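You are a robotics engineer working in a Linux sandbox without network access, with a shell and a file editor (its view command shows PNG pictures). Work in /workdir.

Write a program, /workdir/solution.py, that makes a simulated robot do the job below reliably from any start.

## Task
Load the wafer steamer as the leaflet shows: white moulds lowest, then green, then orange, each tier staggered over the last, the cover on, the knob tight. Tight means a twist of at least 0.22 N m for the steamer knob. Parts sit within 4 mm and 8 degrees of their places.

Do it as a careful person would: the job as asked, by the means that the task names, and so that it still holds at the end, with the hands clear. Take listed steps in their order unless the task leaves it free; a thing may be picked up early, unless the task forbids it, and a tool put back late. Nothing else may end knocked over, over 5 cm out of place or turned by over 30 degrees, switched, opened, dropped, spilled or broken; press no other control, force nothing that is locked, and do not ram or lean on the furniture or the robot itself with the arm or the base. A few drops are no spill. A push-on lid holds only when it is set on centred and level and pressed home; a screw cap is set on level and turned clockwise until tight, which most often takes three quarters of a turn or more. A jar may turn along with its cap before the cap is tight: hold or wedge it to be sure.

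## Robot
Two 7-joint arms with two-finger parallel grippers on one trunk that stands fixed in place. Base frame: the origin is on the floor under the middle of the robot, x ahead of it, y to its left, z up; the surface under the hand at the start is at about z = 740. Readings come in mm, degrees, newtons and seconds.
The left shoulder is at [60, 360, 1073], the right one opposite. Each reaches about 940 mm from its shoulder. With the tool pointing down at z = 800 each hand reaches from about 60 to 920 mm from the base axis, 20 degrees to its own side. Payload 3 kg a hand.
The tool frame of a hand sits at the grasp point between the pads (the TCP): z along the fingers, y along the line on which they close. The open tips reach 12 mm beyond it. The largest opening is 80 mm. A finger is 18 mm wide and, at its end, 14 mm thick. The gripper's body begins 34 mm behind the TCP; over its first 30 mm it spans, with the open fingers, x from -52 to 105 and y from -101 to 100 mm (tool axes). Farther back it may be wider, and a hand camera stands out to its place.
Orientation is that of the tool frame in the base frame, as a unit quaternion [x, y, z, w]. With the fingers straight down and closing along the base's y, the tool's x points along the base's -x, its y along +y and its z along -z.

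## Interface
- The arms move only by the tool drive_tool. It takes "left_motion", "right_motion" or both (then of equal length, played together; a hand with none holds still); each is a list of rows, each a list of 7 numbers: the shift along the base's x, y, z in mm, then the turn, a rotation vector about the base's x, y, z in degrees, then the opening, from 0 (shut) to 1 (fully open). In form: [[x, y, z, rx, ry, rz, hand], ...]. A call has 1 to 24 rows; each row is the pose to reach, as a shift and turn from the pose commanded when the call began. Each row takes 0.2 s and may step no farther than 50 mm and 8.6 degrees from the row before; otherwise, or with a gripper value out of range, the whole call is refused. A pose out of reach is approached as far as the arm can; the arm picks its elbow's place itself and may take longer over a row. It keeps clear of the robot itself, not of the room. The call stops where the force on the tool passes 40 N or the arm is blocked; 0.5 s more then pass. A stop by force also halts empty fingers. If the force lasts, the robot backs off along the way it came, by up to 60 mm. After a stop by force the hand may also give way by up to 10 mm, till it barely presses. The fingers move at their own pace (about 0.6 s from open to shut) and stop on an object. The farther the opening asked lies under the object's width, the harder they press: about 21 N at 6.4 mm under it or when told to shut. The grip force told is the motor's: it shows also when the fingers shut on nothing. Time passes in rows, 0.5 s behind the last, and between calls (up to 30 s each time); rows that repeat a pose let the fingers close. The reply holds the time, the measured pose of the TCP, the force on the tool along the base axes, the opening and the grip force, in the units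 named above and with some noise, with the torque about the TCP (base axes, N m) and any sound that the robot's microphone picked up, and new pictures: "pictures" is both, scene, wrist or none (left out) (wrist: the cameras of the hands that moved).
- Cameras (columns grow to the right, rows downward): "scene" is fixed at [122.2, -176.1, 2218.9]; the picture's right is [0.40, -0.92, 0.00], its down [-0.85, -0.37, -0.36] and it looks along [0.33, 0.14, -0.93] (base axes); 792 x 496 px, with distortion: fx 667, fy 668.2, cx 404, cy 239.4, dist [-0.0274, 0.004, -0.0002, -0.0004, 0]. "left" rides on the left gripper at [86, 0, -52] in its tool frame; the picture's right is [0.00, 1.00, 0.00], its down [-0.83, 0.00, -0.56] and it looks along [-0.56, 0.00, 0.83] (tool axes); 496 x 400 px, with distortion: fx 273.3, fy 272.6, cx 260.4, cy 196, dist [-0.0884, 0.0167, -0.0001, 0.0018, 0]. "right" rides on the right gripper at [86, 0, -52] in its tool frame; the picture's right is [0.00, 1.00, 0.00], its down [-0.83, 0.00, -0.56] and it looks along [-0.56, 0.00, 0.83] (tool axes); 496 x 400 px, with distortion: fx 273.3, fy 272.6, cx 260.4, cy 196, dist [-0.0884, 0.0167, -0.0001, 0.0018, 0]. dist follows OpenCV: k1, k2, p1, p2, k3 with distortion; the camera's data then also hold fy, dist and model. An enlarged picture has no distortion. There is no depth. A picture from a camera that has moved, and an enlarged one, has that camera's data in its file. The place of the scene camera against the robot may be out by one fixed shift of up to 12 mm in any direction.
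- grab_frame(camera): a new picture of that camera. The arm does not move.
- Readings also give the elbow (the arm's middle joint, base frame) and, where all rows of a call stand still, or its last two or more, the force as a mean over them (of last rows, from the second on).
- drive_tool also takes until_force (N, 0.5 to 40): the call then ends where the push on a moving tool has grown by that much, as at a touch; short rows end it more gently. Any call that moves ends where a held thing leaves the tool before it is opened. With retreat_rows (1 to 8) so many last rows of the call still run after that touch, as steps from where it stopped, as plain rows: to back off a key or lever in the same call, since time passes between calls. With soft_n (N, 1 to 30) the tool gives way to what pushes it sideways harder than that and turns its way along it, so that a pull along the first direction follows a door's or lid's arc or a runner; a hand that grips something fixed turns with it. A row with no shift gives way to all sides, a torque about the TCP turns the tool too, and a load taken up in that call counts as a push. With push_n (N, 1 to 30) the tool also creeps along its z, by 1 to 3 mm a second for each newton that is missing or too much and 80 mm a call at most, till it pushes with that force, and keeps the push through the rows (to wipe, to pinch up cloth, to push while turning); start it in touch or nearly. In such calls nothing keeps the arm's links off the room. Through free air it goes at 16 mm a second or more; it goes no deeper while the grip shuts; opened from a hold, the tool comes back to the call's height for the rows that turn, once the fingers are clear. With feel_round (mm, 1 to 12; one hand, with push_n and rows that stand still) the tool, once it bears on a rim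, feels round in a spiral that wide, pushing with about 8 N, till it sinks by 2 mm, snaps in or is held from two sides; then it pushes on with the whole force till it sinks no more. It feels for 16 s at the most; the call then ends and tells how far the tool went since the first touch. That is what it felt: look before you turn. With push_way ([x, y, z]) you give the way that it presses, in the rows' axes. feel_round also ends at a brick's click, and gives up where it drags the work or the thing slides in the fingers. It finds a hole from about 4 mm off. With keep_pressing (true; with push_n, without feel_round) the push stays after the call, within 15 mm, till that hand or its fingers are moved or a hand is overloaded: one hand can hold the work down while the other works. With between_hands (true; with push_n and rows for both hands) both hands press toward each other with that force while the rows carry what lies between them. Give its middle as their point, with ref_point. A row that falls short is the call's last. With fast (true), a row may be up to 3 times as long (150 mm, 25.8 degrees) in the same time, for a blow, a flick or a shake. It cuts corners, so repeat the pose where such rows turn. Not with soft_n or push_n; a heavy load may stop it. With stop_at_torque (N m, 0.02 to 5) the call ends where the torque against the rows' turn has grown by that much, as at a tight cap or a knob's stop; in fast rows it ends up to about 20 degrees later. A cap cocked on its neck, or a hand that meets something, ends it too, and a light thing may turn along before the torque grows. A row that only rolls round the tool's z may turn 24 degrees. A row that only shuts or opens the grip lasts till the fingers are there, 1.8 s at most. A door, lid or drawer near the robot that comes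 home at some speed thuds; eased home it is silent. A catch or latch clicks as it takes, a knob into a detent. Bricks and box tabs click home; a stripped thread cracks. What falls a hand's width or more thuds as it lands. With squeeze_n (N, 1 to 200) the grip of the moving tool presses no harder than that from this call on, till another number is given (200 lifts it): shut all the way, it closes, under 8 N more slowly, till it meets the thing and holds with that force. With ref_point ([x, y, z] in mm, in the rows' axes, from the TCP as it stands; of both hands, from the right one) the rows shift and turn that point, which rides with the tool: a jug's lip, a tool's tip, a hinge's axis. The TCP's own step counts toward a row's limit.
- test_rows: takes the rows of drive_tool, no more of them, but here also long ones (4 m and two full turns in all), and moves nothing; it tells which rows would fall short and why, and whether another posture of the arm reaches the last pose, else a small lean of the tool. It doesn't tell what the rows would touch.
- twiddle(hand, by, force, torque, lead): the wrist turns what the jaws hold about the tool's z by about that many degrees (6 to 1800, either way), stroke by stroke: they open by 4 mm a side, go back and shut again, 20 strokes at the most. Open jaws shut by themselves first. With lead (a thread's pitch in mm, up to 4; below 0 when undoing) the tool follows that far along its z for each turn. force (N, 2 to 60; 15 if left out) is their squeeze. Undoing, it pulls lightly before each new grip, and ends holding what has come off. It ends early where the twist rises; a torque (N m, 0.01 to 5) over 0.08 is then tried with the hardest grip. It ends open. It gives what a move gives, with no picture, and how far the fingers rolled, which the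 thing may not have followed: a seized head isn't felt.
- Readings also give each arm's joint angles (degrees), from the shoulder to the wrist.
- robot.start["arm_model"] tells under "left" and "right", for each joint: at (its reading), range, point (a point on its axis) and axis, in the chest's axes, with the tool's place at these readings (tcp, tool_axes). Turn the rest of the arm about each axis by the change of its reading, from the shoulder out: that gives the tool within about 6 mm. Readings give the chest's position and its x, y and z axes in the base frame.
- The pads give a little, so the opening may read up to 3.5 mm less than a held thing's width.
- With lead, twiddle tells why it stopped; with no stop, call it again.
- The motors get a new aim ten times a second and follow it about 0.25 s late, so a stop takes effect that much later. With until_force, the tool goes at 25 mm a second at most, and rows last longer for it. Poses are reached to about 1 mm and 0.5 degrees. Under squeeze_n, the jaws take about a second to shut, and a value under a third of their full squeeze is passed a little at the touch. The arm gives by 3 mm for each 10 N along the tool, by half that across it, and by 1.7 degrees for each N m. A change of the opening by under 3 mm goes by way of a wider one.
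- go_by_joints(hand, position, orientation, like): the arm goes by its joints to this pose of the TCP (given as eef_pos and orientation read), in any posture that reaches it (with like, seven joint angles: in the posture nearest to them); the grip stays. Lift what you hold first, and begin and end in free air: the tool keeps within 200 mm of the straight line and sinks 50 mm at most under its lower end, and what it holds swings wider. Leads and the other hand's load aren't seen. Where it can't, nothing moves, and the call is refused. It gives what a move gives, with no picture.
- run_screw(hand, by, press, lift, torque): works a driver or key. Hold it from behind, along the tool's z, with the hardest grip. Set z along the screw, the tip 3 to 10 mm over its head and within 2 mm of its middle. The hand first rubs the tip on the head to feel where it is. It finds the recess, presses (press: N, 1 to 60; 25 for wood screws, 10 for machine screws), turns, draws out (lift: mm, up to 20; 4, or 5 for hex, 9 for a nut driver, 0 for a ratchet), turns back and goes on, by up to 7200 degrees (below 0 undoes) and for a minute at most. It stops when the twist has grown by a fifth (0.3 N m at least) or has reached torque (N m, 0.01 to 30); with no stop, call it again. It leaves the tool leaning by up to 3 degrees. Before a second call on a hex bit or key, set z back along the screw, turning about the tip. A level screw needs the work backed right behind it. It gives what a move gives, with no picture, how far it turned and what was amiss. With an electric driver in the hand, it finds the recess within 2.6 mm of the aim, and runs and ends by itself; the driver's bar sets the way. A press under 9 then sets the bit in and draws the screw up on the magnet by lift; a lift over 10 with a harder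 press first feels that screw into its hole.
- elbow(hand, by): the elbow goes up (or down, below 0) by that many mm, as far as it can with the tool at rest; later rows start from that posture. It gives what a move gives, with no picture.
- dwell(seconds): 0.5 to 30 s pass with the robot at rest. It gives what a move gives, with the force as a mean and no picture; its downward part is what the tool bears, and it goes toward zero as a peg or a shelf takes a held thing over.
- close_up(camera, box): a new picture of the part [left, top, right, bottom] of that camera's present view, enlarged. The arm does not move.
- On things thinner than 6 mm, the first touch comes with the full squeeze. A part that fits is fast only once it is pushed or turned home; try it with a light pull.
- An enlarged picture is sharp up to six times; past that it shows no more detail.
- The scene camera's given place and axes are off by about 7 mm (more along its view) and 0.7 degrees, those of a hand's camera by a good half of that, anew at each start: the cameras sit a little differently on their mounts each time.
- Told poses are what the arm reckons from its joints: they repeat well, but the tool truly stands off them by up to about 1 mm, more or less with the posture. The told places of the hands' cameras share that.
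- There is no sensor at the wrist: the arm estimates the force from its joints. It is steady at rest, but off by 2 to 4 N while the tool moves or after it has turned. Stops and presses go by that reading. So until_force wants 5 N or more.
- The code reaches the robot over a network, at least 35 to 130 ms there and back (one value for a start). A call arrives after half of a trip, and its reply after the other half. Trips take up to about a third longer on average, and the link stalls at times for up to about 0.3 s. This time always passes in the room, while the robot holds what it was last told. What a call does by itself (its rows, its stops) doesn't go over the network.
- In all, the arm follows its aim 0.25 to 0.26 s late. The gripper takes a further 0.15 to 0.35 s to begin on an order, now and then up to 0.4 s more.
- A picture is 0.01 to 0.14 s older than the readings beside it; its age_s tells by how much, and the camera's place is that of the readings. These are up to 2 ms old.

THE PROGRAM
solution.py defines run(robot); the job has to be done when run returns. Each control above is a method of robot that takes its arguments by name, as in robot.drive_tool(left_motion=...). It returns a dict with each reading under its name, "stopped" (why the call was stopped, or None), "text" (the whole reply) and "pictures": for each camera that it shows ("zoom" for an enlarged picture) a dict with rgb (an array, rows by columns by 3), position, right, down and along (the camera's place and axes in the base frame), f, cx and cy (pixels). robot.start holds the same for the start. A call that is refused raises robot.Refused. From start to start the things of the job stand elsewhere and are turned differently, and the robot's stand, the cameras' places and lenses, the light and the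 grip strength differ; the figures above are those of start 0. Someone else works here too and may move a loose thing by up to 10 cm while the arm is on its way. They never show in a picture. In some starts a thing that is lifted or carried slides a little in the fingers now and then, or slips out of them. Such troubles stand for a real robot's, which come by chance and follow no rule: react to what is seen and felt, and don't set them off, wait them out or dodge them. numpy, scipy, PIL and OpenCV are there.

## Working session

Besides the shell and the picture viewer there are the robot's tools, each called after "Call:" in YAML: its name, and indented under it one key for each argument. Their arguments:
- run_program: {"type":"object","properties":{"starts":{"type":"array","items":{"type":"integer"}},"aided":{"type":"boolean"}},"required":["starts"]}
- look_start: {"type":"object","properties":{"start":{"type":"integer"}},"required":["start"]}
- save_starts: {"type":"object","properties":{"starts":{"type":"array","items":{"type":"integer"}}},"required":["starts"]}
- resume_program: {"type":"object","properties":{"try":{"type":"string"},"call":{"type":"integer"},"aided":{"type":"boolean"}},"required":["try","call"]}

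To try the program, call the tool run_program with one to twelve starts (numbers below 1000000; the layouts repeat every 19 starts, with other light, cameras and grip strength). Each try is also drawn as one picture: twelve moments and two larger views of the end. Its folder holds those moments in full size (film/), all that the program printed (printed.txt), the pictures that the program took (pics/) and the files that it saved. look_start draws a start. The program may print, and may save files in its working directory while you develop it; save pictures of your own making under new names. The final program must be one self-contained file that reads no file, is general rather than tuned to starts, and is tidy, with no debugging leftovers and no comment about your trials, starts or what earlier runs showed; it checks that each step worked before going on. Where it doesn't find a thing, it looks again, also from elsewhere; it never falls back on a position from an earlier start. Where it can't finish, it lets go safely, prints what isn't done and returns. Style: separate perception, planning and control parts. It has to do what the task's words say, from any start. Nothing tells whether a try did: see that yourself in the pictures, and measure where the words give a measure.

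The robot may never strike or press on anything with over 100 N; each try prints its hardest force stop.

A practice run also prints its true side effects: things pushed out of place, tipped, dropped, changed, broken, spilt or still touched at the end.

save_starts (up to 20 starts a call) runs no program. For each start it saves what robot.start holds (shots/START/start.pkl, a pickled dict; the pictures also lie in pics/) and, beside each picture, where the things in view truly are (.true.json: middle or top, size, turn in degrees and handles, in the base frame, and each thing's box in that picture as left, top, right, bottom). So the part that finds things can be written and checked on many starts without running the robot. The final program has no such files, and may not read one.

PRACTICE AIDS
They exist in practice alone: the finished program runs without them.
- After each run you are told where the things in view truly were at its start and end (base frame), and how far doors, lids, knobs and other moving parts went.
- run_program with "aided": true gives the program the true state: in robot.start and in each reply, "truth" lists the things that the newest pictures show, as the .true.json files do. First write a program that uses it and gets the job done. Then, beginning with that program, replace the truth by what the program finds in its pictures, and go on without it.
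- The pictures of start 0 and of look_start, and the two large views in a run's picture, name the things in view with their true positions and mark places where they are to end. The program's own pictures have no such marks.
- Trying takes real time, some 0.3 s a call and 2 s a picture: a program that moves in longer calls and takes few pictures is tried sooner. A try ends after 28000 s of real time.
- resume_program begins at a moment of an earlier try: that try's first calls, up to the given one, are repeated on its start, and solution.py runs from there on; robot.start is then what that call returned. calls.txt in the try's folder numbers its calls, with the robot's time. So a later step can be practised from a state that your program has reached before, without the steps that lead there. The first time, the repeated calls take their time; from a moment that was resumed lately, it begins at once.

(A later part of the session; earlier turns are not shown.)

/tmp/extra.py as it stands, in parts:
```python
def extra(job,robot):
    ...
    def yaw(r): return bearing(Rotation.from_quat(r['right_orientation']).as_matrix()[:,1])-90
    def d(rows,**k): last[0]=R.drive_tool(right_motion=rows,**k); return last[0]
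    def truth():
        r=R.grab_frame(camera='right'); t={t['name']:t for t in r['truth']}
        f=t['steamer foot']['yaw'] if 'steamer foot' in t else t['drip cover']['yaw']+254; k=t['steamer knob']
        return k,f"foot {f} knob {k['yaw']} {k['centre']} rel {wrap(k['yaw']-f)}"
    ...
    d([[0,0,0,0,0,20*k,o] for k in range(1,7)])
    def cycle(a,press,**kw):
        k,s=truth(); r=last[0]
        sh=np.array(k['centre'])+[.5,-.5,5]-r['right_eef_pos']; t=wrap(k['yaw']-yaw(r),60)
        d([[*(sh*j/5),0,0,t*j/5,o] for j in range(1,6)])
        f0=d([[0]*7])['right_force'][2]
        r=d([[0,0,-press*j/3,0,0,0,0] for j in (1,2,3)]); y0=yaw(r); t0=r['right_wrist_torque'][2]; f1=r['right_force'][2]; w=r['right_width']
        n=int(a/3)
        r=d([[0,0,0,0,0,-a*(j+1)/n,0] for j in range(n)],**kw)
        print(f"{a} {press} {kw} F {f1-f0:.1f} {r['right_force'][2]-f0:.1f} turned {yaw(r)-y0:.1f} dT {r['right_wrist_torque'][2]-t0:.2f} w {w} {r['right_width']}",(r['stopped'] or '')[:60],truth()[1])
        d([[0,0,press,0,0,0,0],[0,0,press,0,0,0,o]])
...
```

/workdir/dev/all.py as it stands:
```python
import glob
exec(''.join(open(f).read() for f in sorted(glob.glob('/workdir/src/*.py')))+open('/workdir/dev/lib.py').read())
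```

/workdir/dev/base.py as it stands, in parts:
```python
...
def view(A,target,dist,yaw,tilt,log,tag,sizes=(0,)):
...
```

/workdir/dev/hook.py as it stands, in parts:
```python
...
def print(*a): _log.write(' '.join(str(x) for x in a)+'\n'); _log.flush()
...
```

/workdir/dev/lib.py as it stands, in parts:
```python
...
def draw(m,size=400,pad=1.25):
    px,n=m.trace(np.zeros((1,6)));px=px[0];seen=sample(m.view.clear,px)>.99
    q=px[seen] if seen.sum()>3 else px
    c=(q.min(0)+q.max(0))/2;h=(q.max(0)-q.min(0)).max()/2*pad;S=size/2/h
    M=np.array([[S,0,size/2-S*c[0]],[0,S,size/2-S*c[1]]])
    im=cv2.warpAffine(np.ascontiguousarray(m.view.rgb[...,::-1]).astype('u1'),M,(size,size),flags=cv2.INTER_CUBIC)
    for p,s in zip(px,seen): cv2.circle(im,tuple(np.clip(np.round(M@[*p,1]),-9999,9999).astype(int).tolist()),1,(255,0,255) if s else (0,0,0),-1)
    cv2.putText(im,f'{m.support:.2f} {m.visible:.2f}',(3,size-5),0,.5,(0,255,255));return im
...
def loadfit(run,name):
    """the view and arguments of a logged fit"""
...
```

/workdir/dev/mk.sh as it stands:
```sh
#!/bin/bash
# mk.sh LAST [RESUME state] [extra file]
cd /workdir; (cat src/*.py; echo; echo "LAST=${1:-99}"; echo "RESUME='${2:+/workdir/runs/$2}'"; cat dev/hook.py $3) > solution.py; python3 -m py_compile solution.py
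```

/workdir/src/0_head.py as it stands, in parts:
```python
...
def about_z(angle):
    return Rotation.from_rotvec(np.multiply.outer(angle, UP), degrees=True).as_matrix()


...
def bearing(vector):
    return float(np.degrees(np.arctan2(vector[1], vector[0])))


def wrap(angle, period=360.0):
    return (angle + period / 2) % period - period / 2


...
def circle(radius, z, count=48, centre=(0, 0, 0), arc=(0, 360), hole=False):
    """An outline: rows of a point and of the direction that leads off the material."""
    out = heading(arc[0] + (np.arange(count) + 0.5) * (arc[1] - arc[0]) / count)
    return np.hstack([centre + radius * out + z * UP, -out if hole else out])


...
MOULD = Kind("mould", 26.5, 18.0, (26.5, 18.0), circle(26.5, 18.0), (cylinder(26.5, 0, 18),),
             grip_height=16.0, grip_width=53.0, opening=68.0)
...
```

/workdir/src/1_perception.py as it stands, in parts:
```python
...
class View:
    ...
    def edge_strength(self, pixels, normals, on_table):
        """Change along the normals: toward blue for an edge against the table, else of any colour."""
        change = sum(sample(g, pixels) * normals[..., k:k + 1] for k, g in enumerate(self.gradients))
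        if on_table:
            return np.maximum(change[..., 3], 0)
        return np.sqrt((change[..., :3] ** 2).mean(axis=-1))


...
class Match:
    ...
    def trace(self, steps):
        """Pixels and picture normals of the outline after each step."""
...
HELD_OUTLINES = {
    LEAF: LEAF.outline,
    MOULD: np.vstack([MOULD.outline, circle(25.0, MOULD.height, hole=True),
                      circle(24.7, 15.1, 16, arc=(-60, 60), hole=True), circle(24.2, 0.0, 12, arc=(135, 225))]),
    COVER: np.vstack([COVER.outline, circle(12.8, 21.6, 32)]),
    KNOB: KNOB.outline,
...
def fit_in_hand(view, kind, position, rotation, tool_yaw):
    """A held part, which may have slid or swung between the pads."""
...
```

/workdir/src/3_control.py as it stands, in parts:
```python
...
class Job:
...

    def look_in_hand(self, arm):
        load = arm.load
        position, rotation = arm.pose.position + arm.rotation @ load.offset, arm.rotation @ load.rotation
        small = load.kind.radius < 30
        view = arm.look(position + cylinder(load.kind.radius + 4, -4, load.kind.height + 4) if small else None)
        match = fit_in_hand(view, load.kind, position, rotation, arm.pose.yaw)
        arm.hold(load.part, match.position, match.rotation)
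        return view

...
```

```bash
cd /workdir && cat runs/016_start0/log.txt | cut -c1-320
```

```text
END after call 0 real 0
12 0 {} F 0.3 2.0 turned -11.4 dT 0.12 w 33.8 33.9  foot 149.0 knob 48.0 [688.0, -15.0, 880.0] rel -101.0
12 0 {} F 0.4 -0.5 turned -11.8 dT 0.32 w 33.8 33.9  foot 142.0 knob 40.0 [689.0, -15.0, 880.0] rel -102.0
12 4 {} F 7.7 2.4 turned -11.3 dT 0.29 w 33.8 34.4  foot 142.0 knob 40.0 [689.0, -15.0, 880.0] rel -102.0
12 4 {} F 7.1 6.4 turned -11.2 dT 0.22 w 33.8 34.4  foot 142.0 knob 39.0 [690.0, -16.0, 880.0] rel -103.0
12 4 {} F 7.2 7.2 turned -11.6 dT 0.31 w 33.8 34.4  foot 139.0 knob 35.0 [691.0, -16.0, 880.0] rel -104.0
12 4 {} F 6.8 6.9 turned -11.0 dT 0.56 w 33.8 34.0  foot 134.0 knob 29.0 [691.0, -17.0, 880.0] rel -105.0
12 4 {'stop_at_torque': 0.3} F 6.9 1.6 turned -1.1 dT 0.04 w 33.8 33.8 stopped in row 2 (right hand): the torque grew by the amount foot 134.0 knob 29.0 [691.0, -17.0, 880.0] rel -105.0
12 4 {'stop_at_torque': 0.4} F 6.2 3.5 turned -11.0 dT 0.18 w 33.8 34.4  foot 133.0 knob 27.0 [692.0, -16.0, 880.0] rel -106.0
12 4 {'stop_at_torque': 0.5} F 7.0 4.9 turned -5.7 dT 0.17 w 33.8 34.0 stopped in row 3 (right hand): the torque grew by the amount foot 132.0 knob 26.0 [692.0, -17.0, 880.0] rel -106.0
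12 4 {'stop_at_torque': 0.6} F 6.2 3.3 turned -11.5 dT 0.10 w 33.8 34.4  foot 132.0 knob 26.0 [692.0, -18.0, 880.0] rel -106.0
12 4 {'stop_at_torque': 0.7} F 7.3 7.5 turned -11.4 dT 0.52 w 33.8 34.4  foot 131.0 knob 25.0 [692.0, -18.0, 880.0] rel -106.0
12 4 {'stop_at_torque': 0.8} F 7.0 -1.1 turned -11.4 dT 0.42 w 33.8 34.2  foot 129.0 knob 21.0 [693.0, -18.0, 880.0] rel -108.0
12 0 {'stop_at_torque': 0.2} F -1.7 1.9 turned -0.4 dT -0.33 w 33.8 33.8 stopped in row 2 (right hand): the torque grew by the amount foot 128.0 knob 21.0 [693.0, -20.0, 880.0] rel -107.0
12 0 {'stop_at_torque': 0.3} F 0.2 -2.2 turned -1.3 dT -0.03 w 33.8 33.8 stopped in row 2 (right hand): the torque grew by the amount foot 127.0 knob 20.0 [693.0, -19.0, 880.0] rel -107.0
12 0 {'stop_at_torque': 0.4} F 0.4 -1.6 turned -6.5 dT -0.46 w 33.8 33.8 stopped in row 3 (right hand): the torque grew by the amount foot 121.0 knob 14.0 [693.0, -19.0, 880.0] rel -107.0
12 0 {'stop_at_torque': 0.5} F 0.9 1.2 turned -8.4 dT -0.11 w 33.8 33.8 stopped in row 4 (right hand): the torque grew by the amount foot 114.0 knob 7.0 [693.0, -19.0, 880.0] rel -107.0
air 0.05 
air 0.1 stopped in row 4 (right hand):
air 0.1 stopped in row 2 (right hand):
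air 0.15 
air 0.15 stopped in row 2 (right hand):
air 0.2 stopped in row 4 (right hand):
air 0.2 
air 0.25 
```

```bash
cd /workdir && python3 - <<'E'
s=open('/tmp/extra.py').read()
s=s[:s.index('    def cycle')]+'''    def cycle(a,push,dz=5,rate=3):
        k,s=truth(); r=last[0]
        sh=np.array(k['centre'])+[.3,-.3,dz]-r['right_eef_pos']; t=wrap(k['yaw']-yaw(r),60)
        r=d([[*(sh*j/5),0,0,t*j/5,o] for j in range(1,6)]); y0=yaw(r)
        r=d([[0]*7]); f0=r['right_force'][2]; t0=r['right_wrist_torque'][2]; w=r['right_width']; z=r['right_eef_pos'][2]; tt=r['time']
        n=int(a/rate)
        r=d([[0]*7]*6+[[0,0,0,0,0,-a*(j+1)/n,0] for j in range(n)],push_n=push)
        r2=d([[0,0,0,0,0,0,o]])
        print(f"{a} {push} {dz} {rate} t {r['time']-tt:.1f} F {r['right_force'][2]-f0:.1f} dz {r['right_eef_pos'][2]-z:.1f} turned {yaw(r)-y0:.1f} {yaw(r2)-y0:.1f} dT {r['right_wrist_torque'][2]-t0:.2f} {r['right_wrist_torque'][2]-r2['right_wrist_torque'][2]:.2f} w {w} {r['right_width']}",(r['stopped'] or '')[:60],truth()[1],[l for l in r['text'].split('\\n')[21:]])
    for k in range(3): cycle(15,10)
    for k in range(2): cycle(15,10,3)
    for k in range(2): cycle(15,14)
    for k in range(2): cycle(24,10,5,8)
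    for k in range(2): cycle(15,10,5,1)
'''
open('/tmp/extra.py','w').write(s)
E
dev/mk.sh 99 011_start0/state_end.pkl /tmp/extra.py
```

```text
(no output)
```

Call:
resume_program:
  try: "013_start0"
  call: 335
  aided: true

```text
start 0: the program ran to its end; ended at 945 s after 67 calls; force stops 0; side effects: none; picture: runs/017_start0/film.png
truly, at the start (base frame, mm): steamer foot middle [686.0, -14.0, 810.0], turned 162.0 degrees; steamer leaf middle [513.0, 178.0, 756.0], turned 170.0 degrees; white sago mould middle [540.0, -9.0, 749.0], turned 2.0 degrees; white sago mould middle [706.0, -394.0, 749.0], turned 3.0 degrees; white sago mould middle [474.0, -316.0, 749.0], turned -93.0 degrees; steamer leaf middle [724.0, 195.0, 756.0], turned -46.0 degrees; green sago mould middle [495.0, -103.0, 749.0], turned -178.0 degrees; green sago mould middle [589.0, -181.0, 749.0], turned -89.0 degrees; green sago mould middle [665.0, -494.0, 749.0], turned -113.0 degrees; steamer leaf middle [680.0, 469.0, 756.0], turned 17.0 degrees; orange sago mould middle [561.0, -287.0, 749.0], turned 53.0 degrees; orange sago mould middle [507.0, -412.0, 749.0], turned -97.0 degrees; orange sago mould middle [563.0, -552.0, 749.0], turned 130.0 degrees; drip cover middle [727.0, -209.0, 751.0], turned -92.0 degrees; steamer knob middle [463.0, -30.0, 750.0], turned 90.0 degrees
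truly, at the end (base frame, mm): steamer foot middle [698.0, -12.0, 810.0], turned 129.0 degrees; steamer leaf middle [696.0, 0.0, 774.0], turned -170.0 degrees; steamer leaf middle [687.0, -8.0, 806.0], turned -111.0 degrees; green sago mould middle [652.0, 5.0, 802.0], turned -160.0 degrees; green sago mould middle [738.0, 19.0, 802.0], turned -111.0 degrees; steamer leaf middle [689.0, -20.0, 838.0], turned -51.0 degrees; drip cover middle [698.0, -12.0, 859.0], turned -125.0 degrees; steamer knob middle [698.0, -12.0, 880.0], turned 22.0 degrees; leaflet middle [972.0, 57.0, 873.0], turned -99.0 degrees
```

```bash
cd /workdir && cat runs/017_start0/log.txt | cut -c1-320
```

```text
END after call 0 real 0
15 10 5 3 t 2.9 F 12.4 dz -0.9 turned -14.2 -14.2 dT 0.17 0.08 w 33.8 34.4  foot 155.0 knob 53.0 [688.0, -14.0, 880.0] rel -102.0 []
15 10 5 3 t 2.9 F 10.3 dz -2.5 turned -14.4 -14.4 dT 0.18 0.18 w 33.4 34.5  foot 155.0 knob 51.0 [689.0, -13.0, 880.0] rel -104.0 []
15 10 5 3 t 2.8 F 12.9 dz -2.9 turned -14.3 -14.3 dT 0.17 0.14 w 33.4 34.5  foot 154.0 knob 50.0 [690.0, -14.0, 880.0] rel -104.0 []
15 10 3 3 t 2.9 F 15.1 dz -2.9 turned -14.3 -14.4 dT 0.21 0.10 w 33.4 34.5  foot 153.0 knob 49.0 [691.0, -13.0, 880.0] rel -104.0 []
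15 10 3 3 t 3.0 F 8.0 dz -2.5 turned -14.6 -14.6 dT 0.15 0.35 w 33.4 34.5  foot 153.0 knob 48.0 [691.0, -13.0, 880.0] rel -105.0 []
15 14 5 3 t 2.8 F 14.9 dz -4.5 turned -14.4 -14.4 dT 0.53 0.38 w 33.4 34.5  foot 152.0 knob 47.0 [692.0, -13.0, 880.0] rel -105.0 []
15 14 5 3 t 2.8 F 15.7 dz -4.1 turned -14.4 -14.4 dT 0.34 0.15 w 33.4 34.5  foot 152.0 knob 46.0 [693.0, -12.0, 880.0] rel -106.0 []
24 10 5 8 t 2.4 F 14.8 dz -1.1 turned -23.4 -23.4 dT 0.17 0.17 w 33.4 34.0  foot 134.0 knob 28.0 [695.0, -12.0, 880.0] rel -106.0 []
24 10 5 8 t 2.5 F 10.1 dz -4.4 turned -23.6 -23.7 dT 0.19 0.05 w 33.4 34.4  foot 131.0 knob 24.0 [697.0, -12.0, 880.0] rel -107.0 []
15 10 5 1 t 4.8 F 12.3 dz -3.4 turned -14.6 -14.7 dT 0.21 0.24 w 33.4 34.5  foot 130.0 knob 22.0 [698.0, -12.0, 880.0] rel -108.0 []
15 10 5 1 t 4.8 F 15.0 dz -3.3 turned -14.5 -14.6 dT 0.15 0.13 w 33.4 34.5  foot 129.0 knob 22.0 [698.0, -12.0, 880.0] rel -107.0 []
```

```bash
cd /workdir && cat > /tmp/a.py <<'E'
exec(open('/workdir/dev/all.py').read())
L=[('010_start0',n) for n in '002 003 011 012 015 016'.split()]+[('011_start0',n) for n in '002 003 006 007 010 011 026 027 030 031 034 035'.split()]
D=[]
for r,n in L:
    v,a=loadfit(r,n+'_in_hand'); v.clear[3:-3,3:-3]=1; a[2]=a[2]@about_z(a[3]-bearing(a[2][:,0])); D.append((n,v,a))
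def test(rb,zb,rf,zf,show=False):
    HELD_OUTLINES[MOULD]=np.vstack([MOULD.outline, circle(25.0,18,hole=True),circle(rf,zf,16,arc=(-60,60),hole=True),circle(rb,zb,16,arc=(120,240))])
    ms=[fit_in_hand(v,*a) for n,v,a in D]
    c=np.array([(m.position-m.view.position)@m.view.axes for m in ms])
    print(rb,zb,rf,zf,'sup',np.mean([m.support for m in ms]).round(3),min(m.support for m in ms).round(2),'pair',np.linalg.norm(c[::2]-c[1::2],axis=1))
    if show: print(np.array([(m.position-a[1])@about_z(a[3]) for m,(n,v,a) in list(zip(ms,D))[::2]]).T)
    return ms
ms=test(24.2,0,24.7,15.1,True)
for arc,rs,zs in (((-60,60),np.arange(23.5,25.3,.1),np.arange(14,17,.1)),((115,245),np.arange(23,26,.1),np.arange(-1,2,.1))):
    best=[]
    for r in rs:
        for z in zs:
            s=0
            for m in ms:
                if m.support<.85: continue
                px,nn=replace(m,outline=circle(r,z,40,arc=arc)).trace(np.zeros((1,6))); s+=np.sqrt(m.view.edge_strength(px,nn,False)).mean()
            best.append((s,r,z))
    print(np.array(sorted(best)[::-1][:4]).T)
E
python3 /tmp/a.py
```

```text
24.2 0 24.7 15.1 sup 0.834 0.73 pair [0.04 0.05 0.12 2.74 0.08 0.07 0.07 7.69 0.61]
[[-0.53 -0.59 -0.83 -0.07 -0.14 -0.65 -0.24 -7.84 -0.35]
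 [-0.71 -0.5   0.79 -0.27  0.9   0.78 -0.05 -1.13 -0.35]
 [ 0.49  0.15  0.91  0.11  0.23  0.68  0.31 -0.75  0.35]]
[[20.93 20.88 20.87 20.78]
 [24.4  24.6  24.5  24.5 ]
 [16.4  16.3  16.3  16.4 ]]
[[23.46 23.38 23.35 23.27]
 [24.7  24.7  24.6  24.8 ]
 [ 0.9   1.    0.8   1.1 ]]
```

```bash
cd /workdir && python3 - <<'E'
s=open('/tmp/a.py').read()
s=s[:s.index('def test')]+'''
def test(name,o):
    HELD_OUTLINES[MOULD]=np.vstack(o)
    ms=[fit_in_hand(v,*a) for n,v,a in D]
    c=np.array([(m.position-m.view.position)@m.view.axes for m in ms])
    print(name,'sup',np.array([m.support for m in ms]),'\\n  pair',np.linalg.norm(c[::2]-c[1::2],axis=1))
    print(np.array([(m.position-a[1])@about_z(a[3]) for m,(n,v,a) in list(zip(ms,D))[::2]]).T[::2])
    return ms
rim=[MOULD.outline,circle(25.0,18,hole=True)]
test('rim',rim)
test('rim+b+f',rim+[circle(24.7,.9,24,arc=(110,250)),circle(24.8,15.3,16,arc=(-60,60),hole=True)])
ms=test('rim+b',rim+[circle(24.7,.9,24,arc=(110,250))])
k=np.argsort([m.support for m in ms])[:4]; print(k)
cv2.imwrite('/tmp/m.png',np.vstack([np.hstack([draw(ms[i],700,1.1)[130:570] for i in kk]) for kk in (k[:2],k[2:])]))
'''
open('/tmp/a.py','w').write(s)
E
python3 /tmp/a.py
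```

```text
rim sup [0.91 0.91 0.96 0.94 0.89 0.88 0.92 0.92 0.92 0.91 0.97 0.97 0.85 0.92 0.89 0.81 0.79 0.95] 
  pair [0.03 0.13 0.03 2.73 0.08 0.06 0.02 1.3  0.09]
[[-0.6  -0.69 -0.64 -0.22 -0.3  -0.63 -0.5  -0.35 -0.92]
 [ 0.5   0.2   0.72  0.18  0.31  0.64  0.4   0.2   0.41]]
rim+b+f sup [0.83 0.88 0.93 0.93 0.9  0.88 0.85 0.82 0.84 0.85 0.91 0.9  0.74 0.9  0.78 0.73 0.71 0.87] 
  pair [0.09 0.11 0.05 2.7  0.08 0.02 2.12 0.27 1.8 ]
[[-0.52 -0.58 -0.61 -0.04 -0.12 -0.57 -2.23 -0.77 -2.43]
 [ 0.44  0.13  0.67  0.1   0.23  0.59  1.41  0.33  1.25]]
rim+b sup [0.82 0.89 0.95 0.94 0.91 0.9  0.92 0.91 0.93 0.93 0.91 0.96 0.88 0.94 0.87 0.8  0.84 0.95] 
  pair [0.06 0.11 0.07 2.68 0.08 0.04 0.03 0.2  0.06]
[[-0.52 -0.59 -0.62 -0.05 -0.12 -0.57 -0.39 -0.65 -0.89]
 [ 0.45  0.13  0.7   0.11  0.22  0.6   0.37  0.25  0.38]]
[15  0 16 14]
```

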